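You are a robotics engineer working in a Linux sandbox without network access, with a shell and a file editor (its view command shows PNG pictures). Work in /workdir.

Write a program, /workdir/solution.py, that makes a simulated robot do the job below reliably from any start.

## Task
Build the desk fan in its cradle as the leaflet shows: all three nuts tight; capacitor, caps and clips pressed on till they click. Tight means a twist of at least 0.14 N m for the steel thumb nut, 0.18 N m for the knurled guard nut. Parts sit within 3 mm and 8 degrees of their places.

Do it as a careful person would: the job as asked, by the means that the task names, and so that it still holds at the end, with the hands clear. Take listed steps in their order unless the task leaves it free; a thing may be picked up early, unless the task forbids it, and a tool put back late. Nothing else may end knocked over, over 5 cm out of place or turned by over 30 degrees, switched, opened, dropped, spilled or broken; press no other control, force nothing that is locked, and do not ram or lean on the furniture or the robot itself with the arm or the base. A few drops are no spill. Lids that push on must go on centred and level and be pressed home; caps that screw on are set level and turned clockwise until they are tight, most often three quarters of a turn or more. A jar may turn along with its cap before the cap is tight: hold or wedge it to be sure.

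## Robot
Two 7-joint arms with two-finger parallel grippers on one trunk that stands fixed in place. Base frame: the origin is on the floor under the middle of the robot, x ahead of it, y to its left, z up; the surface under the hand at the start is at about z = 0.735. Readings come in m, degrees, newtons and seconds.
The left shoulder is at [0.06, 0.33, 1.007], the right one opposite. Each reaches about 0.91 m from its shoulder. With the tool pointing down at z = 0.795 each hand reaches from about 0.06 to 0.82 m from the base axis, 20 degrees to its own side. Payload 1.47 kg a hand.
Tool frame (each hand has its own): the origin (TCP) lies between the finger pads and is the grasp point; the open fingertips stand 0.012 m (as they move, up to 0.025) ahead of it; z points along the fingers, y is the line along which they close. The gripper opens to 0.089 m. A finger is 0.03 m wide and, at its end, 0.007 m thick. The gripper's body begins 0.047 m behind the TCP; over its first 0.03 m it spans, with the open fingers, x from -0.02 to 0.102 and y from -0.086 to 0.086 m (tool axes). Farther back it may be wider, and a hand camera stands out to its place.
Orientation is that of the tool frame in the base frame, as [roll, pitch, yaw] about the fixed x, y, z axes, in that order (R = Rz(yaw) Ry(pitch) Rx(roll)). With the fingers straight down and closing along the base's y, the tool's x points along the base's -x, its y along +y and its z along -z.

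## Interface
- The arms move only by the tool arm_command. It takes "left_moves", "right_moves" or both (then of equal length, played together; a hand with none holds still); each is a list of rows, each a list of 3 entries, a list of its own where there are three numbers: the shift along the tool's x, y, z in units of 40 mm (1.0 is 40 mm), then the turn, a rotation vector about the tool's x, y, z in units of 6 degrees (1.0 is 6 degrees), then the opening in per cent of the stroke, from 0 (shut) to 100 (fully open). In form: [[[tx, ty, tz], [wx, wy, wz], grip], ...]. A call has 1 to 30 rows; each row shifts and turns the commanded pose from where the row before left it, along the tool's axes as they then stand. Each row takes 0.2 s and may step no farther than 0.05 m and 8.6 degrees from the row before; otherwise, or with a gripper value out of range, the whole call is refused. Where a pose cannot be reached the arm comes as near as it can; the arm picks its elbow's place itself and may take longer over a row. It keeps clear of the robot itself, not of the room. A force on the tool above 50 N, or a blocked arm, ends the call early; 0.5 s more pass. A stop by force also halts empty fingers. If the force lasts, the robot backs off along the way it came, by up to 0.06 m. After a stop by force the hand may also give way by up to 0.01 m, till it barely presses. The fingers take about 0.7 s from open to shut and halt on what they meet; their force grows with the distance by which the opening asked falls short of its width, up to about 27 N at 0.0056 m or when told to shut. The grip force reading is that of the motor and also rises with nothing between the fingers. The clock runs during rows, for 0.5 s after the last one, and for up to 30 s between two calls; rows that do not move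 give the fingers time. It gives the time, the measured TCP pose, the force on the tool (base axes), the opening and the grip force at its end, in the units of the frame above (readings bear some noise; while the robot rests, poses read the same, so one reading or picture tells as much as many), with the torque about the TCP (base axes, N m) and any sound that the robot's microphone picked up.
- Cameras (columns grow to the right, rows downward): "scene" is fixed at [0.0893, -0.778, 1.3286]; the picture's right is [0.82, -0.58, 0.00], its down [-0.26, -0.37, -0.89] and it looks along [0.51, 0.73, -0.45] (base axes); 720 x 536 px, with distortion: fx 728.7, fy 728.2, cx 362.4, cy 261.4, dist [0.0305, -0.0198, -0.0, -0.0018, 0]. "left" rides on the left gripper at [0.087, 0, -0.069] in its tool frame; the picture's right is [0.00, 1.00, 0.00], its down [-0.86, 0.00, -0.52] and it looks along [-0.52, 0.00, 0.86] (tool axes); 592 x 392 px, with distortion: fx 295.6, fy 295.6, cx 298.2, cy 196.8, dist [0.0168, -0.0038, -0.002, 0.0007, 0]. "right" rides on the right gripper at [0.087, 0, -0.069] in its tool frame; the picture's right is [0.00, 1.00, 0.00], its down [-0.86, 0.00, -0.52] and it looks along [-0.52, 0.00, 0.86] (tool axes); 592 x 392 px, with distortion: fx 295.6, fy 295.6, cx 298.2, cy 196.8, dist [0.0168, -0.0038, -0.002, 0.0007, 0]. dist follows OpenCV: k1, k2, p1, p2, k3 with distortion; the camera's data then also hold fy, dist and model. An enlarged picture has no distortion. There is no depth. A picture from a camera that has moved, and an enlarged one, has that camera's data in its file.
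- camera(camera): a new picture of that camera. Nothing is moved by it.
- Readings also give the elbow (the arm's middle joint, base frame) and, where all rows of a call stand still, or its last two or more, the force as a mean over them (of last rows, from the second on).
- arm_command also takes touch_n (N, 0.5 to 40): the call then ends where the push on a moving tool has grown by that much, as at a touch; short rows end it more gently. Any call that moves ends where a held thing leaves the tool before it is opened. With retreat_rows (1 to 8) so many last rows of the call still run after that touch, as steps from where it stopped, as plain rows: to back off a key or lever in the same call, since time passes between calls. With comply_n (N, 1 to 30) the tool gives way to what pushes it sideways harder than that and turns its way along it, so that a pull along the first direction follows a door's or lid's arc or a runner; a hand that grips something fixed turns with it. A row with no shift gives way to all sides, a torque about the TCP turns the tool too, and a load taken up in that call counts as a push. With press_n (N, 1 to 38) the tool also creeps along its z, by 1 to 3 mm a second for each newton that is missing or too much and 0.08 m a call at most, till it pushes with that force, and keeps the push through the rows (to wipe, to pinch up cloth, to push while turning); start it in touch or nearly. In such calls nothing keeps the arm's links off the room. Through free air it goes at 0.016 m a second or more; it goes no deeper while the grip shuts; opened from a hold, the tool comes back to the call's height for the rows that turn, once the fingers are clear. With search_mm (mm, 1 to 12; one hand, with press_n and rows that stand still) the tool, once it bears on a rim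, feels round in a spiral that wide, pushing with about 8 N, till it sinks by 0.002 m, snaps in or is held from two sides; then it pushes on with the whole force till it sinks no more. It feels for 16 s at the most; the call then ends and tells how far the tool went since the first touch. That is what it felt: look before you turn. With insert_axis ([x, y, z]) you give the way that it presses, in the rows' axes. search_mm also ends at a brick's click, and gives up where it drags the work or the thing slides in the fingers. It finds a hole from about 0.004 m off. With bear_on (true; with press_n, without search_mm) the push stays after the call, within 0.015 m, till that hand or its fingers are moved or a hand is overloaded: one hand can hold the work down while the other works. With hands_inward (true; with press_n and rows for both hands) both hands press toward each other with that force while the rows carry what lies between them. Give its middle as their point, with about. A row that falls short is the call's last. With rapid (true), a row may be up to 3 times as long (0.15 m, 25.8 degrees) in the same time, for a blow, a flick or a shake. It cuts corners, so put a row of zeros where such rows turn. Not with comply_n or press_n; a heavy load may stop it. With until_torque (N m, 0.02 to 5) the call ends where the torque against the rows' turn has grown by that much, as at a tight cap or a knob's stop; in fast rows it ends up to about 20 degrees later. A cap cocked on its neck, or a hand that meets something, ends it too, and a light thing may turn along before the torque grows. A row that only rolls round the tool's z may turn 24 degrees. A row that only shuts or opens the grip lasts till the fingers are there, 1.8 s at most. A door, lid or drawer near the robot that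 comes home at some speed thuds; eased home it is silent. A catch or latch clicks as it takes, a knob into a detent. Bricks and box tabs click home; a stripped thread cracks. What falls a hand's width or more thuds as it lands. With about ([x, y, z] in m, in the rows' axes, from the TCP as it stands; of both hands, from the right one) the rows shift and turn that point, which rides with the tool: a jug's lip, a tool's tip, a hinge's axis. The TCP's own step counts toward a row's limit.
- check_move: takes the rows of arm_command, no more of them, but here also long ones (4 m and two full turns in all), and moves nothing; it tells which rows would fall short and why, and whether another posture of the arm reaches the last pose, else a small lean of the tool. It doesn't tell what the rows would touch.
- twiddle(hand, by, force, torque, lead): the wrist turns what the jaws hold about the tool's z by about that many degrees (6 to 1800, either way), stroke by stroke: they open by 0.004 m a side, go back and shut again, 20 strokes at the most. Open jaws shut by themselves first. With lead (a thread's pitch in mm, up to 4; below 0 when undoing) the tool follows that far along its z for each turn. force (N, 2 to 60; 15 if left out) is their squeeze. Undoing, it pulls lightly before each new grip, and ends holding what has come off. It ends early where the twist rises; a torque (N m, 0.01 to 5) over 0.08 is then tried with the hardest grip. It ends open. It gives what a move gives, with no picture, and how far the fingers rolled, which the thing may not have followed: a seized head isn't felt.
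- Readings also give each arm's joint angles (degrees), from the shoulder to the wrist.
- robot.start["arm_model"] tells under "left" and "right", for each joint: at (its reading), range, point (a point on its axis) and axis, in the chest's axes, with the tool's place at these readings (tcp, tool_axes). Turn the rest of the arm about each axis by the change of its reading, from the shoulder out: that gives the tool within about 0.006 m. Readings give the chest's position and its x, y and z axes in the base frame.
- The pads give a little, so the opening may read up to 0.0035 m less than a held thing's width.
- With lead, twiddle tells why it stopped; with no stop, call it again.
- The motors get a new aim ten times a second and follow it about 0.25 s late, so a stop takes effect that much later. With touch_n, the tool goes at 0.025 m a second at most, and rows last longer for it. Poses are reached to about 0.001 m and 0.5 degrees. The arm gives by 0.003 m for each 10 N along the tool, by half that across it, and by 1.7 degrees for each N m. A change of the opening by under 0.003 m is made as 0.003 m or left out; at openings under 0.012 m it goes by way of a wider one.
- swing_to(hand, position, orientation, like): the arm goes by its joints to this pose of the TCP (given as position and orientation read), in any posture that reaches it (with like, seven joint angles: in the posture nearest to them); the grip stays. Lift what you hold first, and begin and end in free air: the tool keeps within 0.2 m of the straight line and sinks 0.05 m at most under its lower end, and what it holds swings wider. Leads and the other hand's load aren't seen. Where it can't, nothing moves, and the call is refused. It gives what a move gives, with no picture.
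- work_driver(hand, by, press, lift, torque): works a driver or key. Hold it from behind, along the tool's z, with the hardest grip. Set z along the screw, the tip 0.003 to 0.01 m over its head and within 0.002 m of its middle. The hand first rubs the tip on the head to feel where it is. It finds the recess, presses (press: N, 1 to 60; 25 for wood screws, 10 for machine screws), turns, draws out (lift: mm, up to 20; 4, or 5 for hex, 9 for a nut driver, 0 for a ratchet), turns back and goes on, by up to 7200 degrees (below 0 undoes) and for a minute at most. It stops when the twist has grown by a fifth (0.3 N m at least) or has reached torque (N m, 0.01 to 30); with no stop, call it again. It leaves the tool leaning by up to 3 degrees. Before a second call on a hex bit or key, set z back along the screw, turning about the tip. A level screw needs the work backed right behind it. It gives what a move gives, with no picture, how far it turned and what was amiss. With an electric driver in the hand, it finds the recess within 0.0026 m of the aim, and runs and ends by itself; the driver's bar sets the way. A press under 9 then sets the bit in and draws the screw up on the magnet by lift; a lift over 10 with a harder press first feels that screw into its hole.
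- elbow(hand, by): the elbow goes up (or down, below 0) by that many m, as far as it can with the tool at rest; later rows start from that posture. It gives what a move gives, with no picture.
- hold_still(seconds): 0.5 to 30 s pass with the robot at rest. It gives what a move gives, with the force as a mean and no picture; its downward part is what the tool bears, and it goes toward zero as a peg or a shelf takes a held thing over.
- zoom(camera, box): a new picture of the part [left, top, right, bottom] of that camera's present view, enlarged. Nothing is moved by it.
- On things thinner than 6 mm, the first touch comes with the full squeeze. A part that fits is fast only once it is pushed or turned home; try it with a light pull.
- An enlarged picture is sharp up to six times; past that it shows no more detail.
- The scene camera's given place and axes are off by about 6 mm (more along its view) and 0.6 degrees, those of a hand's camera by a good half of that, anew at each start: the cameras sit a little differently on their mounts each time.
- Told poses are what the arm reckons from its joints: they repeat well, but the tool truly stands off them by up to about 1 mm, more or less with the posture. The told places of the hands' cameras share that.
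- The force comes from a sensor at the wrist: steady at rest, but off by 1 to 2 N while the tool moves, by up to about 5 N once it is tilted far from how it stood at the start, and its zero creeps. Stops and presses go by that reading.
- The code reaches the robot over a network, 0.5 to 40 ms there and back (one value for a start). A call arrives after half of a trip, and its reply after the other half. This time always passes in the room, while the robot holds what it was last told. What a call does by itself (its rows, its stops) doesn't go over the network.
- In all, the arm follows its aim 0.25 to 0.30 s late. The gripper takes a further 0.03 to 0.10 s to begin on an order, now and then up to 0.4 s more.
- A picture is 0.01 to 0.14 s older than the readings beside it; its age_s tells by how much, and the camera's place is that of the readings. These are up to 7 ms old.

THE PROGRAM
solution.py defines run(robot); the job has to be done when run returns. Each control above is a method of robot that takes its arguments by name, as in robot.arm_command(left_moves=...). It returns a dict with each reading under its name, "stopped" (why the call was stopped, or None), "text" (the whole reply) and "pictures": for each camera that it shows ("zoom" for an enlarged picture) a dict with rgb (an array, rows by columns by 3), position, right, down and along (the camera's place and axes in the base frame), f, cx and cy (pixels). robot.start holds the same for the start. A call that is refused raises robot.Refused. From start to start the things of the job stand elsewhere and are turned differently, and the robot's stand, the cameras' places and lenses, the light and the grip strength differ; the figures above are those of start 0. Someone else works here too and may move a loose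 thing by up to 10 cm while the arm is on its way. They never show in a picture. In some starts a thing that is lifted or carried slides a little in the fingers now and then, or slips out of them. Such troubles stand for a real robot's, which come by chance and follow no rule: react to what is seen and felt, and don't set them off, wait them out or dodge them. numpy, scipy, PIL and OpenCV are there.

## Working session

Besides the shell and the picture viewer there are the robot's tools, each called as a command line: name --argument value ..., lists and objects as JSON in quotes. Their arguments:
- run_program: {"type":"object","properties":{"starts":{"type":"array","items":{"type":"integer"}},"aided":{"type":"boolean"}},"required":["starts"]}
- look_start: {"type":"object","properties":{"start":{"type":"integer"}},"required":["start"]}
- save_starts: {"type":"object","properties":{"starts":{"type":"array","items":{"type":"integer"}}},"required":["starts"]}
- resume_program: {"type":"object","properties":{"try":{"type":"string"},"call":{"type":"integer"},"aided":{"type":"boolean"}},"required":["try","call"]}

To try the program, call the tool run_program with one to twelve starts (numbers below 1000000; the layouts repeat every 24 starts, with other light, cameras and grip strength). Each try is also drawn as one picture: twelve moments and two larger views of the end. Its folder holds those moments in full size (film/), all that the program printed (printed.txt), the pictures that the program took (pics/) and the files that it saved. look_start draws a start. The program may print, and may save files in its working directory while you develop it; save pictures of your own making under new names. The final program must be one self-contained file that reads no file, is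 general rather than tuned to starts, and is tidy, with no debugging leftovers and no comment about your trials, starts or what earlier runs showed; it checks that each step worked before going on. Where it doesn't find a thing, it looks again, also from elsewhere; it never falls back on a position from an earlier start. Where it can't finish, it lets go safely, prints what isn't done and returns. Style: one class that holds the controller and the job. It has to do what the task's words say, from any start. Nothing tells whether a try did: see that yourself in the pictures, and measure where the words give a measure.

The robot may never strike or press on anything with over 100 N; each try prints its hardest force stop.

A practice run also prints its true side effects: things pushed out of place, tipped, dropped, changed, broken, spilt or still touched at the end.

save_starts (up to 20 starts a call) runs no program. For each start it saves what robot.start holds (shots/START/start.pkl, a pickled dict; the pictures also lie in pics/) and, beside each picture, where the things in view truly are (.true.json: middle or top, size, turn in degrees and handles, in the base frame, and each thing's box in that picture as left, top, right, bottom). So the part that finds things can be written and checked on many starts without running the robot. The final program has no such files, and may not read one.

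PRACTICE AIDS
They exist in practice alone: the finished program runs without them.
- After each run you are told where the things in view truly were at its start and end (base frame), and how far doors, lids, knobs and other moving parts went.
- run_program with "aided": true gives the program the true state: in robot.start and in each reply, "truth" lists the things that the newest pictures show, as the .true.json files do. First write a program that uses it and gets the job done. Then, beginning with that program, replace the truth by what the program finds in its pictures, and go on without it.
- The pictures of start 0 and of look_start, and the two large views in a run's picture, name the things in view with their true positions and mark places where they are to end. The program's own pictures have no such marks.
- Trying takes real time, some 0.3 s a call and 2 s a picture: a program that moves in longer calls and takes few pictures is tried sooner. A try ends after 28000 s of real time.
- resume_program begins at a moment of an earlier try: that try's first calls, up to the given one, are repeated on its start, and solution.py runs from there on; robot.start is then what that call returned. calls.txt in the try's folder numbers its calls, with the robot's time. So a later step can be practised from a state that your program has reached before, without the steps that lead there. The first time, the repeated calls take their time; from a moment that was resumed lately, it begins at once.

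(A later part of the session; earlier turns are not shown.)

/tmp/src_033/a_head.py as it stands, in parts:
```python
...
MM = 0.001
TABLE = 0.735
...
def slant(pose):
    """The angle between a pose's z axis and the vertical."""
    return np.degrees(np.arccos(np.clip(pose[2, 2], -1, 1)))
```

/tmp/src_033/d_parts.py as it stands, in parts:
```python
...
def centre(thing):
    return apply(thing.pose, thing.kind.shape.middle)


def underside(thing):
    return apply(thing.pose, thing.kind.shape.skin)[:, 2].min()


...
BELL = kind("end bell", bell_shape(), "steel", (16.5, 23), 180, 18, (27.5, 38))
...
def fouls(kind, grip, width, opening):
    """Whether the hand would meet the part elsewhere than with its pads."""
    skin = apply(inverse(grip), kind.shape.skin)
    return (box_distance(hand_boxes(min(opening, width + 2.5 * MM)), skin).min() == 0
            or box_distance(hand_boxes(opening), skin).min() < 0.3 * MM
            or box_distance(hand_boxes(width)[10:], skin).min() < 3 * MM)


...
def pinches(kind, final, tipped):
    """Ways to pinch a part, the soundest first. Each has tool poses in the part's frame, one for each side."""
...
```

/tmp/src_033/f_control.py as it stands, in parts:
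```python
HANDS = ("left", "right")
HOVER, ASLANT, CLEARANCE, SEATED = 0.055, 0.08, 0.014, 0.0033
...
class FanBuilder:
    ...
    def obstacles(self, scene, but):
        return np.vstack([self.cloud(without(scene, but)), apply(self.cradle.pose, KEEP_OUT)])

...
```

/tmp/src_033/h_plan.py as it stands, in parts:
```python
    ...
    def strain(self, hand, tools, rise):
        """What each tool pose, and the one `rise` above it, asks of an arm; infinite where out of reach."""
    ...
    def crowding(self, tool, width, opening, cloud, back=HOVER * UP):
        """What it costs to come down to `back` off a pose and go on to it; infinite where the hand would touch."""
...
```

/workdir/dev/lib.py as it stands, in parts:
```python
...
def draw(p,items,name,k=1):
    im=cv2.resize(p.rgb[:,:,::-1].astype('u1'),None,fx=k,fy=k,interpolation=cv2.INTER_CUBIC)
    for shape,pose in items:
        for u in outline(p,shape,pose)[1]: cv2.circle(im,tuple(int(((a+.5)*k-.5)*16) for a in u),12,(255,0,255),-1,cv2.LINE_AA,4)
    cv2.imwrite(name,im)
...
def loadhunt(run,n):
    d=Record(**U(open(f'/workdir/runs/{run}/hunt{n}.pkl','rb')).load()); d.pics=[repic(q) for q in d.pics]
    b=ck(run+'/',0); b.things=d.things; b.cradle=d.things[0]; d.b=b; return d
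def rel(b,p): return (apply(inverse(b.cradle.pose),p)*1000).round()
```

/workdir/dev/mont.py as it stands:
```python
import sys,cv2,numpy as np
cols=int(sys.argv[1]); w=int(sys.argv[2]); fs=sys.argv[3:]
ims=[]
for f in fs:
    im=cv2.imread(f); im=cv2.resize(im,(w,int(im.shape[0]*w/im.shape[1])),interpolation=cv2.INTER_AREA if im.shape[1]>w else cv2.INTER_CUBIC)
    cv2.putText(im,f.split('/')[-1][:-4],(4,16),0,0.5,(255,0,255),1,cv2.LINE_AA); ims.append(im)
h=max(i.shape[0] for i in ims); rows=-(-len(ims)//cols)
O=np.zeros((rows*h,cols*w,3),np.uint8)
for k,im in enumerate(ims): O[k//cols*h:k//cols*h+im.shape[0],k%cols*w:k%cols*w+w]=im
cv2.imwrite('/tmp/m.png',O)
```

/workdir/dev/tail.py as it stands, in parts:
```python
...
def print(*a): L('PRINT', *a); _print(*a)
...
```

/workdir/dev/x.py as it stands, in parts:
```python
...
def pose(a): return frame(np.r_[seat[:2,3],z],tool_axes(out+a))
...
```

```bash
cd /workdir; grep -n "end bell" runs/033_start74/log.txt | cut -c1-220 | head -40; ls runs/033_start74 | head -400 | tr '\n' ' ' | cut -c1-1500; grep -n -A14 "take end bell\|take.*end bell" runs/033_start74/log.txt | head -5
```

```text
48:  take_stock 244s rear guard 0.61 [750. 312.] 0; front guard 0.59 [ 736. -258.] 0; propeller 0.61 [449. 332.] 0; stator 0.56 [442.  61.] 0; end bell 0.55 [ 470. -218.] 0; wooden stand 0.63 [806. -92.] 0; badge cap 0.4
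334:STEP 7 end bell clock 608.00 real 1014
335: take end bell [ 470.3 -217.7  754.6] ('right', 2.7, 0, 0, 27.5, 'open', 28, 'az', -5, 60)
339:  fit65 take end bell sup 0.44 col 1.00 d [-1.1  0.5  0.4] [ 0.  -0.   0.1] at [-258.8  172.7    0.3] slant 0.00
342:  fit66 take end bell sup 0.46 col 0.31 d [0.1 0.  0.5] [-0.  -0.  -0.1] at [-258.8  172.6    0.8] slant 0.00
345:  fit67 weigh_up end bell sup 0.48 col 0.10 d [-0.2 -0.1 -0. ] [-0.2  0.5 -0.2] at [-258.2  171.8   21. ] slant 0.59
347:PRINT Setback: the end bell has slipped out of the fingers.
358:  hunt3 end bell 5 19s 0.33 [-121.  100.   20.] s114; 0.19 [ 1.  0. 88.] s2; 0.15 [-46. -44. 145.] s28
367:  hunt4 end bell 5 19s 0.30 [-120.  100.   21.] s113
388:  hunt5 end bell 16 15s 0.22 [-0. -1. 89.] s4
398:  hunt6 end bell 5 23s 0.20 [-0. -0. 36.] s0; 0.09 [  4. -17. 149.] s62
420:  hunt7 end bell 16 8s 0.32 [ 1. -2. 89.] s4; 0.23 [-186. -213.   42.] s73
423:  hunt8 end bell 1 5s 
424:  RETRIEVE end bell (array([-120.,  100.,   21.]), 113, 0.3) TRUE {}
425:  plan_relay 3s end bell None
426:  plan_relay 3s end bell None
427:  plan_relay 3s end bell None
428:  plan_relay 3s end bell None
429:PRINT Setback: there is no room to take the end bell.
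440:  hunt9 end bell 5 22s 0.33 [-120.  100.   21.] s112; 0.12 [-89.  30. 125.] s134; 0.10 [-0.  3. 93.] s4
448:  hunt10 end bell 5 27s 0.32 [-120.  100.   21.] s113
469:  hunt11 end bell 16 26s 0.23 [-0. -1. 90.] s4
479:  hunt12 end bell 5 31s 0.18 [ 1. -2. 36.] s0; 0.12 [  7.  -4. 177.] s103
501:  hunt13 end bell 16 11s 0.32 [ 1. -2. 89.] s3; 0.19 [-125. -212.   43.] s107
502:  RETRIEVE end bell (array([-120.,  100.,   21.]), 113, 0.32) TRUE {}
503:  plan_relay 2s end bell None
504:  plan_relay 2s end bell None
505:  plan_relay 2s end bell None
506:  plan_relay 2s end bell None
507:PRINT Setback: there is no room to take the end bell.
517:  hunt14 end bell 5 22s 0.32 [-120.  100.   21.] s112; 0.10 [-71.  28. 109.] s29; 0.04 [-0.  1. 87.] s11
528:  hunt15 end bell 5 38s 0.33 [-120.  100.   22.] s112
549:  hunt16 end bell 16 28s 0.23 [-0. -1. 89.] s1
559:  hunt17 end bell 5 38s 0.18 [ 1. -1. 36.] s0; 0.13 [  6.  -4. 181.] s104
581:  hunt18 end bell 16 11s 0.31 [ 1. -2. 89.] s3; 0.13 [-124. -209.   38.] s78
582:  RETRIEVE end bell (array([-120.,  100.,   22.]), 112, 0.33) TRUE {}
583:  plan_relay 3s end bell None
584:  plan_relay 2s end bell None
585:  plan_relay 2s end bell None
586:  plan_relay 2s end bell None
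calls.txt ck_0.pkl ck_1.pkl ck_2.pkl ck_3.pkl ck_4.pkl ck_5.pkl ck_6.pkl ck_7.pkl f001.jpg f001.pkl f002.jpg f002.pkl f003.jpg f003.pkl f004.jpg f004.pkl f005.jpg f005.pkl f006.jpg f006.pkl f007.jpg f007.pkl f008.jpg f008.pkl f009.jpg f009.pkl f010.jpg f010.pkl f011.jpg f011.pkl f012.jpg f012.pkl f013.jpg f013.pkl f014.jpg f014.pkl f015.jpg f015.pkl f016.jpg f016.pkl f017.jpg f017.pkl f018.jpg f018.pkl f019.jpg f019.pkl f020.jpg f020.pkl f021.jpg f021.pkl f022.jpg f022.pkl f023.jpg f023.pkl f024.jpg f024.pkl f025.jpg f025.pkl f026.jpg f026.pkl f027.jpg f027.pkl f028.jpg f028.pkl f029.jpg f029.pkl f030.jpg f030.pkl f031.jpg f031.pkl f032.jpg f032.pkl f033.jpg f033.pkl f034.jpg f034.pkl f035.jpg f035.pkl f036.jpg f036.pkl f037.jpg f037.pkl f038.jpg f038.pkl f039.jpg f039.pkl f040.jpg f040.pkl f041.jpg f041.pkl f042.jpg f042.pkl f043.jpg f043.pkl f044.jpg f044.pkl f045.jpg f045.pkl f046.jpg f046.pkl f047.jpg f047.pkl f048.jpg f048.pkl f049.jpg f049.pkl f050.jpg f050.pkl f051.jpg f051.pkl f052.jpg f052.pkl f053.jpg f053.pkl f054.jpg f054.pkl f055.jpg f055.pkl f056.jpg f056.pkl f057.jpg f057.pkl f058.jpg f058.pkl f059.jpg f059.pkl f060.jpg f060.pkl f061.jpg f061.pkl f062.jpg f062.pkl f063.jpg f063.pkl f064.jpg f064.pkl f065.jpg f065.pkl f066.jpg f066.pkl f067.jpg f067.pkl film film.png hunt1.pkl hunt10.pkl hunt11.pkl hunt12.pkl hunt13.pkl hunt14.pkl hunt15.pkl hunt16.pkl hunt17.pkl hunt18.pkl hunt19.pkl hunt2.pkl hunt20.pkl hunt21.pkl hunt22.pkl hunt23.pkl hunt24.pkl hunt25.pkl hu
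48:  take_stock 244s rear guard 0.61 [750. 312.] 0; front guard 0.59 [ 736. -258.] 0; propeller 0.61 [449. 332.] 0; stator 0.56 [442.  61.] 0; end bell 0.55 [ 470. -218.] 0; wooden stand 0.63 [806. -92.] 0; badge cap 0.43 [735. 135.] 0; guard nut 0.55 [581. 289.] 0; oil wick ring 0.69 [522. -16.] 0; spinner cap 0.43 [768.  40.] 0; thrust collar 0.58 [ 701. -122.] 0; guard clip 0.45 [554. 187.] 0; guard clip 0.44 [ 627. -107.] 0; rotor 0.52 [566. -21.] 0; bronze bush 0.54 [652. -57.] 0; thumb nut 0.57 [ 513. -302.] 0; thumb nut 0.51 [ 377. -328.] 0; capacitor 0.47 [799. 167.] 90; spacer sleeve 0.54 [446. -26.] 0; spacer sleeve 0.46 [594. -69.] 0
49-== checkpoint 0 call 68
50-STEP 0 bronze bush clock 160.60 real 357
51-  plan_relay 9s capacitor (array([390., 180.]), 0)
52- take capacitor [799.4 167.2 742.9] ('left', 10.5, -60, -4, 1.5, 'open', 44, 'az', 131, -90)
```

```bash
cd /workdir; sed -n 40,100p dev/lib.py; cat src/e_vision.py
```

```text
def crop(p,k,T,name,z=3):
    draw(p,[(k.shape,T)],'/tmp/t.png',z); im=cv2.imread('/tmp/t.png'); u=(project(p,apply(T,k.shape.middle))*z).astype(int)
    im=cv2.copyMakeBorder(im,400,400,400,400,0); cv2.imwrite(name,im[u[1]+175:u[1]+625,u[0]+175:u[0]+625])
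KINDS={k.name:k for k in LOOSE+[CRADLE]}
def fake(s,upto=None):
    b=FanBuilder(Record(start=pickle.load(open(f'/workdir/shots/{s}/start.pkl','rb'))))
    b.things=[Record(kind=KINDS[n],pose=T,seated=n=='cradle',ready=False,score=.5) for n,T in pickle.load(open(f'/workdir/dev/things{s}.pkl','rb'))]; b.cradle=b.things[0]; return b
class U(pickle.Unpickler):
    def persistent_load(s,n): return KINDS[n]
def loadfit(run,n):
    d=Record(**U(open((glob.glob(f'/workdir/runs/{run}/f{n:03d}.pkl')+glob.glob(f'/workdir/runs/{run}*/f{n:03d}.pkl'))[0],'rb')).load()); p=d.pic=Record(**d.pic)
    p.rgb=p.rgb.astype('f4'); p.tone=cv2.GaussianBlur(16*np.sqrt(p.rgb+4),(0,0),1.0); p.slopes=None; p.masks={}; return d
def ck(run,n):
    b=FanBuilder.__new__(FanBuilder); b.twist=0.; b.barred=[]; b.way_out=None; b.secured=None; b.tried={h:[] for h in HANDS}; b.__dict__.update(U(open((glob.glob(f'/workdir/runs/{run}/ck_{n}.pkl')+glob.glob(f'/workdir/runs/{run}*/ck_{n}.pkl'))[0],'rb')).load()); return b
def loadsurvey(run,n):
    d=U(open(f'/workdir/runs/{run}/survey{n}.pkl','rb')).load(); P=[]
    for q in d['pics']:
        p=Record(**q); p.rgb=p.rgb.astype('f4'); p.tone=cv2.GaussianBlur(16*np.sqrt(p.rgb+4),(0,0),1.0); p.slopes=None; p.masks={}; P.append(p)
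    return d['things'],P
def ortho(P,cr,name,k=1.0):
    xs=np.arange(-700,700,1/k); ys=np.arange(-380,420,1/k)
    g=np.stack(np.meshgrid(xs,ys),-1); g=np.concatenate([g*[-1,1],np.zeros(g.shape[:2]+(1,))],-1)*MM
    W=apply(cr,g); im=np.zeros(g.shape,'f4'); best=np.full(g.shape[:2],1e9)
    for p in P:
        u=project(p,W); ok=np.all((u>2)&(u<p.size-3),-1); d=np.linalg.norm(W-p.pose[:3,3],axis=-1); m=ok&(d<best)
        im[m]=sample(p.rgb,u)[m]; best[m]=d[m]
    im=im[:,:,::-1].astype('u1').copy()
    for x0,x1,y0,y1,_,_ in NEIGHBOURS: cv2.rectangle(im,(int((700-x0)*k),int((y0+380)*k)),(int((700-x1)*k),int((y1+380)*k)),(0,0,255),1)
    for x in range(-600,700,100): cv2.putText(im,str(x),(int((700-x)*k)-10,12),0,.4,(0,255,255))
    for y in range(-300,420,100): cv2.putText(im,str(y),(0,int((y+380)*k)),0,.4,(0,255,255))
    cv2.imwrite(name,im)
def repic(q):
    p=Record(**q); p.rgb=p.rgb.astype('f4'); p.tone=cv2.GaussianBlur(16*np.sqrt(p.rgb+4),(0,0),1.0); p.slopes=None; p.masks={}; return p
def loadhunt(run,n):
    d=Record(**U(open(f'/workdir/runs/{run}/hunt{n}.pkl','rb')).load()); d.pics=[repic(q) for q in d.pics]
    b=ck(run+'/',0); b.things=d.things; b.cradle=d.things[0]; d.b=b; return d
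def rel(b,p): return (apply(inverse(b.cradle.pose),p)*1000).round()
# ---------------------------------------------------------------- seeing

MARGIN = 250
SIGHT = 0.55
FINGER_TINT = np.array([1.04, 1.0, 0.86])


def camera_pose(shot):
    return frame(shot["position"], Rotation.from_matrix(np.c_[shot["right"], shot["down"], shot["along"]]).as_matrix())


def white_balance(shot):
    """The gains that give the black fingers, at the foot of a hand camera's picture, their tint in plain light."""
    pixels = np.asarray(shot["rgb"], np.float32)[200:].reshape(-1, 3)
    tint = pixels[pixels.max(1) < 70].sum(0) + 1
    return np.clip(FINGER_TINT * tint[1] / tint, 0.85, 1.18).astype(np.float32)


def develop(shot, hand, tool, width, gains):
    """A picture with what is needed to measure in it; `told` is its camera's pose before calibration."""
    rgb, told = np.minimum(np.asarray(shot["rgb"], np.float32) * gains, 255), camera_pose(shot)
    return Record(hand=hand, tool=tool, fingers=finger_shape(width), told=told, pose=told, rgb=rgb,
                  focal=shot["f"], centre=np.array([shot["cx"], shot["cy"]]), size=np.array(rgb.shape[1::-1]),
                  tone=cv2.GaussianBlur(16 * np.sqrt(rgb + 4), (0, 0), 1.0), slopes=None, masks={})


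def project(picture, points):
    local = apply(inverse(picture.pose), points)
    return local[..., :2] / np.maximum(local[..., 2:], 1e-6) * picture.focal + picture.centre


def unproject(picture, pixel, height):
    """The point at a height that a pixel shows."""
    eye, ray = picture.pose[:3, 3], picture.pose[:3, :3] @ np.r_[(pixel - picture.centre) / picture.focal, 1]
    return eye + ray * (height - eye[2]) / min(ray[2], -0.05)


def scale(picture, point):
    """Pixels for each mm at a point."""
    return picture.focal * MM / max(apply(inverse(picture.pose), point)[2], 0.03)


def in_view(picture, points, others=(), border=3):
    """Which points lie in the picture and are hidden neither by the fingers nor by the other things."""
    pixels = project(picture, points)
    seen = np.all((pixels > border) & (pixels < picture.size - 1 - border), axis=1)
    for shape, pose in [(picture.fingers, picture.tool)] + [(other.kind.shape, other.pose) for other in others]:
        back = inverse(pose)
        seen[seen] = ~hidden(shape, apply(back, points[seen]), apply(back, picture.pose[:3, 3]))
    return seen


def outline(picture, shape, pose, others=(), clip=True, thin=1):
    """The visible edge points of a shape, their pixels and the normals there."""
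    points, tangents = edges(shape, apply(inverse(pose), picture.pose[:3, 3]), thin)
    points, tangents = apply(pose, points), tangents @ pose[:3, :3].T
    pixels = project(picture, points)
    along = project(picture, points + MM * tangents) - pixels
    length = np.linalg.norm(along, axis=1)
    keep = length > 0.25 * scale(picture, pose[:3, 3])
    if clip:
        keep &= in_view(picture, points, others)
    return points[keep], pixels[keep], along[keep, ::-1] * [1, -1] / length[keep, None]


def sample(image, pixels):
    pixels = np.asarray(pixels, np.float32)
    return cv2.remap(image, pixels[..., 0], pixels[..., 1], cv2.INTER_LINEAR, borderMode=cv2.BORDER_REPLICATE)


def nearest_edges(picture, pixels, normals, spread):
    """For each pixel, how far along its normal the likeliest edge lies, and a weight from 0 to 1."""
    steps = np.arange(-int(2.5 * spread) - 3, int(2.5 * spread) + 4)
    line = pixels[:, None] + steps[:, None] * normals[:, None]
    tone = sum(sample(picture.tone, line + side * normals[:, None, ::-1] * [1, -1]) for side in (-1.5, 0, 1.5)) / 3
    slope = np.linalg.norm(tone[:, 2:] - tone[:, :-2], axis=2) / 2
    before, here, after = slope[:, :-2], slope[:, 1:-1], slope[:, 2:]
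    offset = steps[2:-2] + np.clip((before - after) / np.minimum(before - 2 * here + after, -1e-6) / 2, -0.5, 0.5)
    weight = (here >= before) * (here > after) * (here > 2) * here / (here + 8) * np.exp(-(offset / spread) ** 2 / 2)
    best = np.arange(len(pixels)), weight.argmax(1)
    return offset[best], weight[best]


def edge_equations(picture, shape, pose, spread, others, pivot):
    """Weighted misses of a shape's edges (mm) and their slopes by the shape's and by the camera's pose."""
    points, pixels, normals = outline(picture, shape, pose, others)
    if len(points) < 5:
        return np.zeros(0), np.zeros((0, 12)), np.zeros(0)
    magnify = scale(picture, pivot)
    offset, weight = nearest_edges(picture, pixels, normals, max(spread * magnify, 0.9))
    local = apply(inverse(picture.pose), points)
    by_local = np.c_[normals, -np.sum(normals * local[:, :2], axis=1) / local[:, 2]] * picture.focal / local[:, 2:]
    by_point = by_local @ picture.pose[:3, :3].T
    slopes = np.c_[by_point * MM, np.radians(np.cross(points - pivot, by_point)),
                   -by_local * MM, -np.radians(np.cross(local, by_local))]
    trust = np.sqrt(weight) / np.hypot(1.5, 0.8 * magnify)
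    return offset * trust, slopes * trust[:, None], weight


def fit(pictures, shape, pose, freedom, reach=3.0, others=(), axes=np.eye(3), pivot=None, mount_freedom=None):
    """Moves a shape till its edges lie on those in the pictures, which may start `reach` mm off.

    `freedom` is how far it may shift (mm) and turn (degrees) along `axes`. With `mount_freedom` the pictures'
    camera may shift and turn on its mount too. Returns the pose and how well the edges are borne out (0 to 1).
    """
    sigma = np.r_[freedom, np.zeros(6) if mount_freedom is None else mount_freedom] + 1e-4
    pivot = apply(pose, shape.middle) if pivot is None else pivot
    start, total, support = pose, np.zeros(12), 0.0
    mount = inverse(pictures[0].told) @ pictures[0].pose
    for spread in [*np.geomspace(reach, 0.35, int(4 + 2.5 * np.log(reach / 0.35))), 0.35]:
        parts = [edge_equations(picture, shape, pose, spread, others, pivot + axes @ total[:3] * MM)
                 for picture in pictures]
        misses, slopes, weights = (np.concatenate(column) for column in zip(*parts))
        support = weights.sum() / (len(weights) + 10)
        slopes[:, :3], slopes[:, 3:6] = slopes[:, :3] @ axes, slopes[:, 3:6] @ axes
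        total += np.linalg.solve(slopes.T @ slopes + np.diag(sigma ** -2), slopes.T @ misses - total / sigma ** 2)
        pose = shifted(turned(start, axes @ total[3:6], pivot), axes @ total[:3] * MM)
        if mount_freedom is not None:
            for picture in pictures:
                picture.pose = picture.told @ mount @ frame(total[6:9] * MM, turn(total[9:]))
    return pose, support


def best_fit(pictures, shape, poses, *limits, **options):
    """The best of the fits from several poses; the others have to beat the first one clearly."""
    first, *rest = (fit(pictures, shape, pose, *limits, **options) for pose in poses)
    return max([first] + [result for result in rest if result[1] > first[1] + 0.04], key=lambda result: result[1])


def colour_mask(picture, colour):
    if colour not in picture.masks:
        hsv = cv2.cvtColor(cv2.GaussianBlur(picture.rgb, (0, 0), 0.7) / 256, cv2.COLOR_RGB2HSV)
        hue, saturation, value = cv2.split(hsv)
        (hue0, hue1), (saturation0, saturation1), (value0, value1) = COLOURS[colour]
        mask = (((hue - hue0) % 360 <= hue1 - hue0) & (value >= value0) & (value <= value1)
                & (saturation >= saturation0) & (saturation * np.minimum(2 * value, 1) <= saturation1))
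        mat = (hue > 80) & (hue < 165) & (saturation > 0.085) & (value > 0.22) & (colour != "green")
        picture.masks[colour] = (mask & ~mat).astype(np.uint8)
    return picture.masks[colour]


def colour_share(pictures, kind, pose, others=()):
    """How much of what is seen of a part has the part's colour."""
    spot, right, count = apply(pose, kind.trace), 0.0, 0
    for picture in pictures:
        seen = in_view(picture, spot, others)
        right += sample(colour_mask(picture, kind.colour), project(picture, spot)[None])[0, seen].sum()
        count += seen.sum()
    return right / max(count, 4)


def slope_maps(picture):
    """How strongly an edge with each of twelve normals shows at each pixel."""
    if picture.slopes is None:
        dx, dy = (cv2.Sobel(picture.tone, -1, *order, scale=1 / 8) for order in ((1, 0), (0, 1)))
        slopes = np.array([np.linalg.norm(dx * np.cos(angle) + dy * np.sin(angle), axis=2)
                           for angle in np.arange(12) * np.pi / 12], np.float32)
        slopes = np.maximum(slopes - np.roll(slopes, 6, 0) - 1, 0)
        picture.slopes = np.pad((255 * slopes / (slopes + 8)).astype(np.uint8), [(0, 0)] + [(MARGIN, MARGIN + 1)] * 2)
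    return picture.slopes


def foreground(picture, window):
    """Where the picture differs from what surrounds it in a window of so many pixels."""
    half = int(window / 8)
    if half not in picture.masks:
        small = cv2.resize(picture.tone, None, fx=0.25, fy=0.25, interpolation=cv2.INTER_AREA).astype(np.uint8)
        ground = cv2.resize(cv2.medianBlur(small, 2 * half + 1), picture.size.tolist())
        picture.masks[half] = np.linalg.norm(picture.tone - ground, axis=2) > 14
    return picture.masks[half]


def colour_patches(picture, kind, rest):
    """Groups of pixels on which the middle of a resting part's spot might lie."""
    spot = apply(rest, kind.spot)
    magnify = scale(picture, unproject(picture, picture.size / 2, spot[:, 2].mean()))
    radii = np.linalg.norm((spot - spot.mean(0))[:, :2], axis=1) / MM * magnify
    half = int(radii.max()) + 2
    out = np.hypot(*np.mgrid[-half:half + 1, -half:half + 1])
    kernel = sum(np.abs(out - radius) < 0.8 for radius in radii).astype(np.float32)
    mask = colour_mask(picture, kind.colour) * foreground(picture, 96 * magnify)
    likely = cv2.filter2D(mask, cv2.CV_32F, kernel / kernel.sum()) > (0.7 if abs(rest[2, 2]) > 0.99 else 0.55)
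    labels = cv2.connectedComponents(cv2.dilate(likely.astype(np.uint8), np.ones((5, 5))))[1]
    stride = max(1, round(1.3 * magnify))
    pixels = np.argwhere(labels[::stride, ::stride])[:, ::-1] * stride
    keys = labels[pixels[:, 1], pixels[:, 0]]
    for key in np.unique(keys):
        patch = pixels[keys == key]
        tiles = (patch - patch.min(0)) // int(50 * magnify) @ [1, 1000]
        yield from (patch[tiles == tile] for tile in np.unique(tiles))


def edge_scores(picture, maps, shape, pose, anchor, patch):
    """How well a shape's edges are borne out when its image is moved from the anchor to each pixel of the patch."""
    _, pixels, normals = outline(picture, shape, pose, clip=False, thin=1 + len(shape.points) // 250)
    bins = np.round(np.arctan2(normals[:, 1], normals[:, 0]) * 12 / np.pi).astype(int) % 12
    at = np.clip(np.round(pixels - anchor).astype(int), -MARGIN, MARGIN) + MARGIN
    offsets = np.ravel_multi_index((bins, at[:, 1], at[:, 0]), maps.shape)
    return maps.ravel()[(patch @ [1, maps.shape[2]])[:, None] + offsets].sum(1) / (255 * max(len(offsets), 1))


def best_match(picture, kind, rest, patch, yaws):
    """The score and pose of a resting part whose spot lies in the patch, over all of the yaws."""
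    middle, anchor = apply(rest, kind.spot).mean(0), patch.mean(0)
    place, best = unproject(picture, anchor, middle[2]), (-1,)
    for yaw in yaws:
        pose = shifted(turned(rest, yaw * UP, middle), place - middle)
        scores = edge_scores(picture, slope_maps(picture), kind.shape, pose, anchor, patch)
        if scores.max() > best[0]:
            best = scores.max(), shifted(pose, unproject(picture, patch[scores.argmax()], middle[2]) - place)
    return best


def best_seeds(pictures, kind, seeds, offsets, slack):
    """Each seed pose moved by the offset that suits all of the pictures best, give or take `slack`; the best first."""
    middle = apply(seeds[0], kind.spot).mean(0)
    edge, colour = np.zeros((2, len(seeds), len(offsets)))
    for picture in pictures:
        window = np.ones((int(2 * slack / MM * scale(picture, middle)) | 1,) * 2)
        maps = np.array([cv2.dilate(plane, window) for plane in slope_maps(picture)])
        anchor = project(picture, middle)
        patch = np.clip(project(picture, middle + offsets).round(), 0, picture.size - 1).astype(int)
        for row, seed in enumerate(seeds):
            edge[row] += edge_scores(picture, maps, kind.shape, seed, anchor, patch)
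            trace = project(picture, apply(seed, kind.trace)) - anchor
            colour[row] += sample(colour_mask(picture, kind.colour), patch[:, None] + trace).mean(1)
    scores = edge * (len(pictures) + colour)
    return [shifted(seeds[row], offsets[scores[row].argmax()]) for row in np.argsort(-scores.max(1))]


def search(picture, kind, rest, allowed, most=4):
    """Poses in which a part, resting like `rest` and turned any way, fits the picture; the best come first."""
    height = apply(rest, kind.spot)[:, 2].mean()
    period = max(kind.period, 1) if abs(rest[2, 2]) > 0.99 else 360
    patches = [patch for patch in colour_patches(picture, kind, rest)
               if allowed(unproject(picture, patch.mean(0), height))]
    rough = sorted(((*best_match(picture, kind, rest, patch, np.arange(0, period, 15)), patch) for patch in patches),
                   key=lambda match: -match[0])[:most]
    yaws = np.arange(0, period, np.degrees(min(3 * MM / kind.shape.radius, 0.25)))
    fine = [best_match(picture, kind, rest, patch, yaws) for score, _, patch in rough if score > 0.1]
    return [pose for score, pose in sorted(fine, key=lambda match: -match[0]) if score > 0.15]


def likeness(picture, kind, pose, others):
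    """A resting part fitted to a picture: its pose, how well edges and colour agree, and how fully it is seen."""
    pose, support = fit([picture], kind.shape, pose, [3, 3, 0.7, 0, 0, 3], 2, others)
    seen = len(outline(picture, kind.shape, pose, others)[0]) / len(outline(picture, kind.shape, pose, clip=False)[0])
    return pose, support * colour_share([picture], kind, pose, others), min(seen / 0.8, 1)


def agreement(pictures, thing, others):
    """How well a thing agrees with all of the pictures that should show it; its old score counts as one."""
    spot = apply(thing.pose, thing.kind.spot)
    views = [likeness(picture, thing.kind, thing.pose, others)[1:] for picture in pictures
             if in_view(picture, spot, others).mean() > 0.6]
    return (thing.score / 2 + sum(score * seen for score, seen in views)) / (0.5 + sum(seen for _, seen in views))


def colour_votes(pictures, kind, points, known):
    """How much stands out round each of the points, in a part's colour above all; less where known things are."""
    skins = np.vstack([apply(thing.pose, skin[skin[:, 2] > BOARD[5] + MM] if thing.kind is CRADLE else skin)
                       for thing in known for skin in [thing.kind.shape.skin]])
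    total, count = np.zeros(len(points)), np.full(len(points), 0.7)
    for picture in pictures:
        magnify = scale(picture, unproject(picture, picture.size / 2, skins[:, 2].min()))
        across = magnify * min(kind.shape.radius, 0.03) / MM
        cover = np.zeros(picture.size[::-1], np.float32)
        cover[pixel_index(picture, skins[in_view(picture, skins)])] = 0.65
        weight = 1 - cv2.dilate(cover, np.ones((int(5 * magnify) | 1,) * 2))
        share = (0.3 + 0.7 * colour_mask(picture, kind.colour)) * foreground(picture, 5 * across) * weight
        share = cv2.blur(share, (int(1.2 * across) | 1,) * 2)
        seen = in_view(picture, points) & (np.linalg.norm(points - picture.pose[:3, 3], axis=1) < SIGHT)
        total[seen] += share[pixel_index(picture, points[seen])]
        count += seen
    return total / count


def pixel_index(picture, points):
    return tuple(np.round(project(picture, points)).astype(int).T[::-1])


def merit(pictures, kind, pose, support, others):
    """How sure it is that a fitted part is there; 0.3 is doubtful and 0.45 is sure."""
    views = min(0.4 + 0.2 * len(pictures), 1)
    return views * support / kind.clarity * (0.7 + 0.3 * colour_share(pictures, kind, pose, others))


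def lettering(pictures, pose, others):
    """How much more than a blank face the capacitor's top face shows, or zero where it is not seen."""
    face, contrasts = apply(pose, crate(-11, 11, -1.5, 1.5, 26, 26, 0.5) * MM), []
    for picture in pictures:
        sight = picture.pose[:3, 3] - face.mean(0)
        if sight @ pose[:3, 2] > 0.25 * np.linalg.norm(sight) and in_view(picture, face, others).all():
            tone = sample(picture.tone, project(picture, face)[None])[0].mean(1)
            contrasts.append(np.percentile(tone, 90) - np.percentile(tone, 20))
    return np.median(contrasts) - 12 if contrasts else 0.0
```

```bash
cd /workdir; cat > /tmp/t74.py <<'E'
exec(open('/workdir/dev/lib.py').read())
d=loadhunt('033_start74',4); b=d.b; th=d.out[0]
print(th.score, rel(b,centre(th)), slant(th.pose), th.pose[:3,:3].round(2), underside(th)-TABLE)
fs=[]
for i,p in enumerate(d.pics):
    draw(p,[(BELL.shape,th.pose)],f'/tmp/h{i}.png'); cv2.imwrite(f'/tmp/g{i}.png',p.rgb[:,:,::-1].astype('u1'))
E
OMP_NUM_THREADS=1 python3 /tmp/t74.py; python3 dev/mont.py 3 1500 /tmp/h[0-4].png /tmp/g1.png
```

```text
0.3020716945968495 [-120.  100.   21.] 113.22764698391603 [[-0.6   0.23  0.77]
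 [ 0.79  0.35  0.51]
 [-0.15  0.91 -0.39]] 0.0015600665430115512
```

View /tmp/m.png

```text
read_image /tmp/m.png failed: ret.returncode=1, ret.stderr=b'convert: the picture is 4500x1990 pixels; each side may be at most 4096\n'
```

```bash
cd /workdir; python3 dev/mont.py 3 500 /tmp/h[0-4].png /tmp/g1.png
```

```text
(no output)
```

View /tmp/m.png

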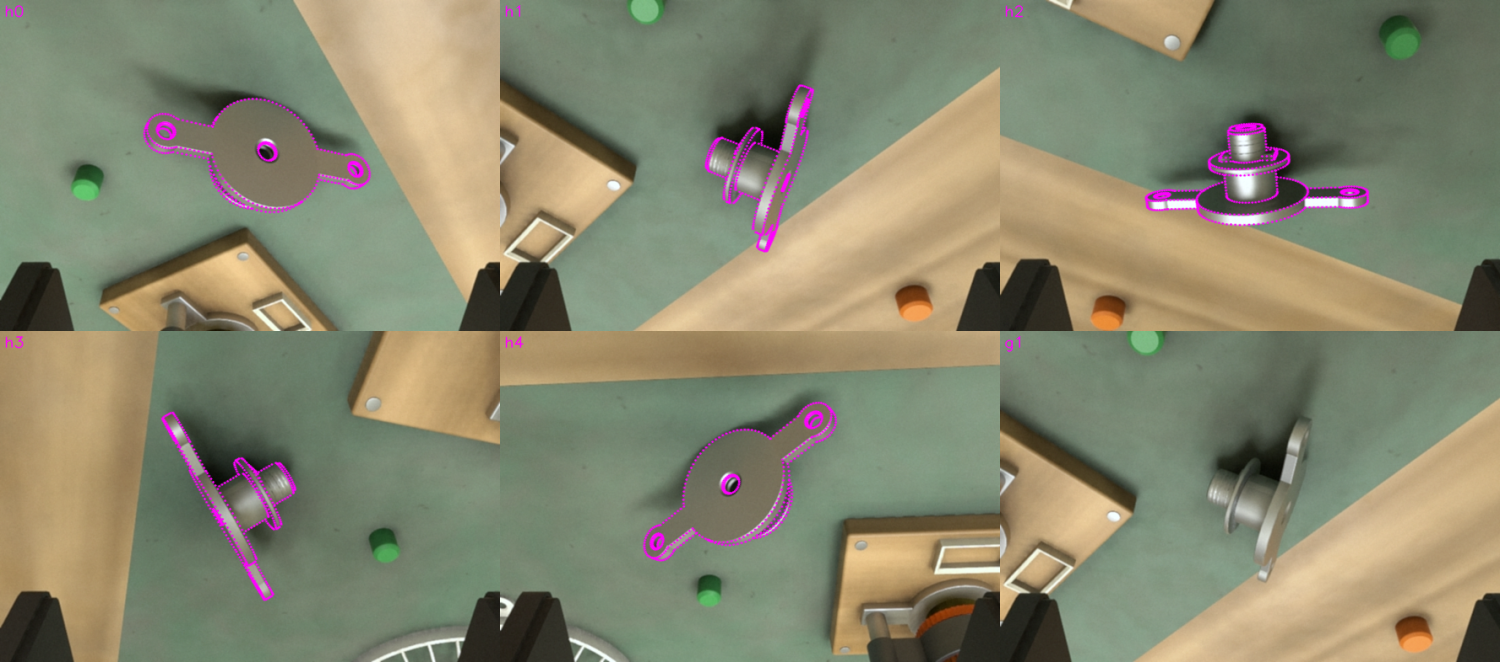

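```bash
cd /workdir; cat > /tmp/t74.py <<'E'
exec(open('/workdir/dev/lib.py').read())
import collections
d=loadhunt('033_start74',4); b=d.b; th=d.out[0]; b.things=b.things+[th]
cloud=b.obstacles(b.things,th); cloud=cloud[np.linalg.norm(cloud-th.pose[:3,3],axis=1)<.3]
print(centre(th))
C=collections.Counter()
for way in pinches(th.kind,False,True):
    for i,g in enumerate(way.grips):
        T=th.pose@g
        if T[2,2]>-0.45 or abs(T[2,1])>0.2: continue
        S=[b.strain(h,T[None],HOVER)[0] for h in HANDS]
        op=way.width+5*MM
        if fouls(th.kind,g,way.width,op): C['foul',way.tilt]+=1; continue
        if b.crowding(T,way.width,op,cloud[:0].reshape(0,3))==np.inf: C['table',way.tilt]+=1; continue
        print(way.tilt,way.offset,round(way.floor*1e3),round(way.width*1e3),i,'tcp in part',(g[:3,3]*1e3).round(),'lean',round(180-slant(T)),np.round(S,1),b.crowding(T,way.width,op,cloud))
print(C)
E
OMP_NUM_THREADS=1 python3 /tmp/t74.py; sed -n 334,358p runs/033_start74/log.txt | cut -c1-220; cat src/b_shape.py | head -80
```

```text
[ 0.54 -0.08  0.76]
-96 0 28 18 18 tcp in part [ 0. 25. 40.] lean 19 [0.5 0. ] inf
-96 0 28 18 19 tcp in part [-6. 24. 40.] lean 18 [1.1 0. ] inf
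96 0 28 18 6 tcp in part [ 0. 25. 40.] lean 19 [0.8 inf] 0.0
96 0 28 18 7 tcp in part [-6. 24. 40.] lean 18 [1.5 inf] 0.0
Counter({('foul', -102): 16, ('foul', 102): 16, ('foul', -108): 16, ('foul', 108): 16, ('foul', -12): 14, ('foul', 12): 14, ('foul', -96): 14, ('foul', 96): 14, ('foul', -24): 8, ('foul', 24): 8, ('foul', -36): 6, ('foul', 36): 6, ('foul', -48): 6, ('foul', 48): 6, ('table', -60): 6, ('table', 60): 6, ('foul', -60): 6, ('foul', 60): 6, ('table', -72): 6, ('table', 72): 6, ('foul', -72): 6, ('foul', 72): 6, ('table', -84): 6, ('table', 84): 6, ('foul', -84): 6, ('foul', 84): 6})
STEP 7 end bell clock 608.00 real 1014
 take end bell [ 470.3 -217.7  754.6] ('right', 2.7, 0, 0, 27.5, 'open', 28, 'az', -5, 60)
    #323 arm_c r 2  t 609.10 [637.8  -6.6 911.6] F [-0.1, 0.9, -0.3] T 0.00 az 61 j3 27 w 22.40 0.00  
    #324 swing r 0  t 610.40 [639.   -6.7 911.8] F [0.0, 0.9, 0.2] T 0.00 az 60 j3 1 w 22.40 0.00  
    #325 arm_c r 16  t 614.60 [ 470.5 -217.7  842.7] F [0.3, 1.2, 0.0] T 0.00 az -5 j3 -11 w 48.40 0.10  
  fit65 take end bell sup 0.44 col 1.00 d [-1.1  0.5  0.4] [ 0.  -0.   0.1] at [-258.8  172.7    0.3] slant 0.00
    #327 arm_c r 4 {'touch_n': 10} t 616.70 [ 468.8 -217.2  805.4] F [0.2, 1.0, -0.2] T 0.01 az -5 j3 -11 w 28.30 0.00  
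    #328 arm_c r 4 {'touch_n': 6} t 618.10 [ 469.2 -217.   787.9] F [0.3, 0.8, 0.3] T 0.01 az -5 j3 -10 w 28.30 0.20  
  fit66 take end bell sup 0.46 col 0.31 d [0.1 0.  0.5] [-0.  -0.  -0.1] at [-258.8  172.6    0.8] slant 0.00
    #330 arm_c r 1  t 619.40 [ 469.2 -217.   787.9] F [0.0, 0.9, 0.4] T 0.01 az -5 j3 -10 w 17.70 27.90  
    #331 arm_c r 4  t 620.70 [ 469.4 -216.6  807.9] F [0.4, 0.8, -0.4] T 0.00 az -5 j3 -10 w 17.70 28.00  
  fit67 weigh_up end bell sup 0.48 col 0.10 d [-0.2 -0.1 -0. ] [-0.2  0.5 -0.2] at [-258.2  171.8   21. ] slant 0.59
    #333 arm_c r 21  t 623.80 [572.  -61.5 896.9] F [0.0, 0.6, 0.1] T 0.01 az 34 j3 -1 w 0.00 20.10 stopped in row 12 (right hand): the held thing left the tool {'heard': 'thud'}
PRINT Setback: the end bell has slipped out of the fingers.
    #334 arm_c r 5  t 625.40 [572.2 -61.9 946.2] F [0.0, 0.8, 0.1] T 0.00 az 34 j3 -1 w 0.00 20.30  
    #335 arm_c r 24  t 631.40 [509.6 -59.  935.5] F [-0.1, 1.2, 0.6] T -0.02 az 178 j3 16 w 88.90 0.00  
    #337 arm_c r 2  t 632.40 [509.  -59.2 975.6] F [0.1, 0.8, 0.2] T -0.02 az 178 j3 17 w 88.90 0.10  
    #338 swing r 0  t 633.50 [509.6 -58.7 976.7] F [0.0, 1.1, -0.1] T -0.02 az 178 j3 5 w 88.90 0.10  
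    #339 arm_c r 15  t 637.10 [558.4  -0.6 936.9] F [0.1, 0.9, 0.0] T 0.00 az 103 j3 -4 w 88.90 0.10  
    #341 arm_c r 15  t 640.70 [627.1 -32.5 936.3] F [0.3, 0.4, 0.4] T 0.01 az 28 j3 -14 w 88.90 0.10  
    #343 arm_c r 15  t 644.50 [ 614.6 -107.5  937. ] F [0.2, 0.8, 0.3] T 0.02 az -47 j3 -28 w 88.90 0.20  
    #345 arm_c r 2  t 645.50 [ 614.3 -108.   977. ] F [0.1, 1.3, 0.0] T 0.03 az -47 j3 -28 w 88.90 0.10  
    #346 swing r 0  t 647.60 [ 614.2 -107.7  975.9] F [-0.2, 1.0, -0.1] T 0.01 az -47 j3 0 w 88.90 0.00  
    #347 arm_c r 15  t 651.20 [ 537.9 -114.6  935.6] F [0.0, 1.2, 0.3] T -0.01 az -122 j3 -8 w 88.90 0.00  
  hunt3 end bell 5 19s 0.33 [-121.  100.   20.] s114; 0.19 [ 1.  0. 88.] s2; 0.15 [-46. -44. 145.] s28
# ---------------------------------------------------------------- solid models

def circle(radius, z, spacing=3.0, at=(0, 0), least=8):
    angle = np.linspace(0, 2 * np.pi, int(least + 2 * np.pi * radius / spacing), endpoint=False)
    return np.c_[at[0] + radius * np.cos(angle), at[1] + radius * np.sin(angle), np.full(len(angle), z)]


def shell(outline, at=(0, 0)):
    """Points on the surface that a (radius, height) outline sweeps."""
    return np.vstack([circle(*place, at=at) for a, b in zip(outline, outline[1:])
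                      for place in np.linspace(a, b, int(2 + np.linalg.norm(np.subtract(a, b)) / 4))])


def lathe(outline, bore=0.0, bevel=0.0, at=(0, 0)):
    """A turned piece from its (radius, height) outline, with a bore bevelled at both ends."""
    low, high = outline[0][1], outline[-1][1]
    rims = list(outline)
    if bore:
        rims += [(bore, high - bevel), (bore, low + bevel)]
        rims += [(bore + bevel, high), (bore + bevel, low)] if bevel else []
    points = np.vstack([circle(*rim, at=at, least=24) for rim in rims])
    tangents = np.cross(UP, points - [*at, 0])
    walls, tubes = [], []
    for (r0, z0), (r1, z1) in zip(outline, outline[1:]):
        if z1 > z0:
            tubes.append((*at, bore, min(r0, r1), z0, z1))
        if z1 - z0 > 2.9 and r0 == r1:
            walls += [(*at, r0, z) for z in np.linspace(z0, z1, int(5.3 + (z1 - z0) / 2.5))[1:-1]]
    return dict(points=points, tangents=tangents / np.linalg.norm(tangents, axis=1, keepdims=True),
                walls=walls, tubes=tubes, skin=shell([(bore, low), *outline, (bore, high)], at))


def hoop(radius, z, at=(0, 0)):
    """A round edge that hides nothing."""
    points = circle(radius, z, at=at, least=24)
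    return dict(points=points, tangents=np.cross(UP, points - [*at, 0]) / radius)


def lines(ends):
    """Straight edges that hide nothing."""
    points, tangents = [], []
    for start, end in ends:
        step = np.subtract(end, start)
        count = int(2.1 + np.linalg.norm(step) / 2.5)
        points.append(start + np.outer((np.arange(count) + 0.5) / count, step))
        tangents.append(np.tile(step / np.linalg.norm(step), (count, 1)))
    return dict(points=np.vstack(points), tangents=np.vstack(tangents))


def rectangle(x0, x1, y0, y1, z):
    corners = [(x0, y0, z), (x1, y0, z), (x1, y1, z), (x0, y1, z)]
    return [(corners[k], corners[k - 1]) for k in range(4)]


def crate(x0, x1, y0, y1, z0, z1, spacing=4.0):
    """Points on the faces of a box."""
    steps = [np.linspace(a, b, int(2 + (b - a) / spacing)) for a, b in ((x0, x1), (y0, y1), (z0, z1))]
    grid = np.stack(np.meshgrid(*steps), -1).reshape(-1, 3)
    return grid[np.any((grid == (x0, y0, z0)) | (grid == (x1, y1, z1)), axis=1)]


def block(x0, x1, y0, y1, z0, z1):
    low, high = (rectangle(x0, x1, y0, y1, z) for z in (z0, z1))
    return dict(lines(low + high + [(a[0], b[0]) for a, b in zip(low, high)]),
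                boxes=[(x0, y0, z0, x1, y1, z1)], skin=crate(x0, x1, y0, y1, z0, z1))


def both_ways(x0, x1, *rest):
    return block(x0, x1, *rest), block(-x1, -x0, *rest)


def solid(*pieces):
    """Joins pieces into one shape in m, without the edges that lie buried in another piece."""
    shape = Record()
    for key, width in (("points", 3), ("tangents", 3), ("walls", 4), ("tubes", 6), ("boxes", 6), ("skin", 3)):
        rows = np.vstack([np.reshape(piece.get(key, []), (-1, width)) for piece in pieces])
        setattr(shape, key, rows if key == "tangents" else rows * MM)
    keep = []
    for piece in (piece for piece in pieces if "points" in piece):
        height = piece["points"][:, 2]
```

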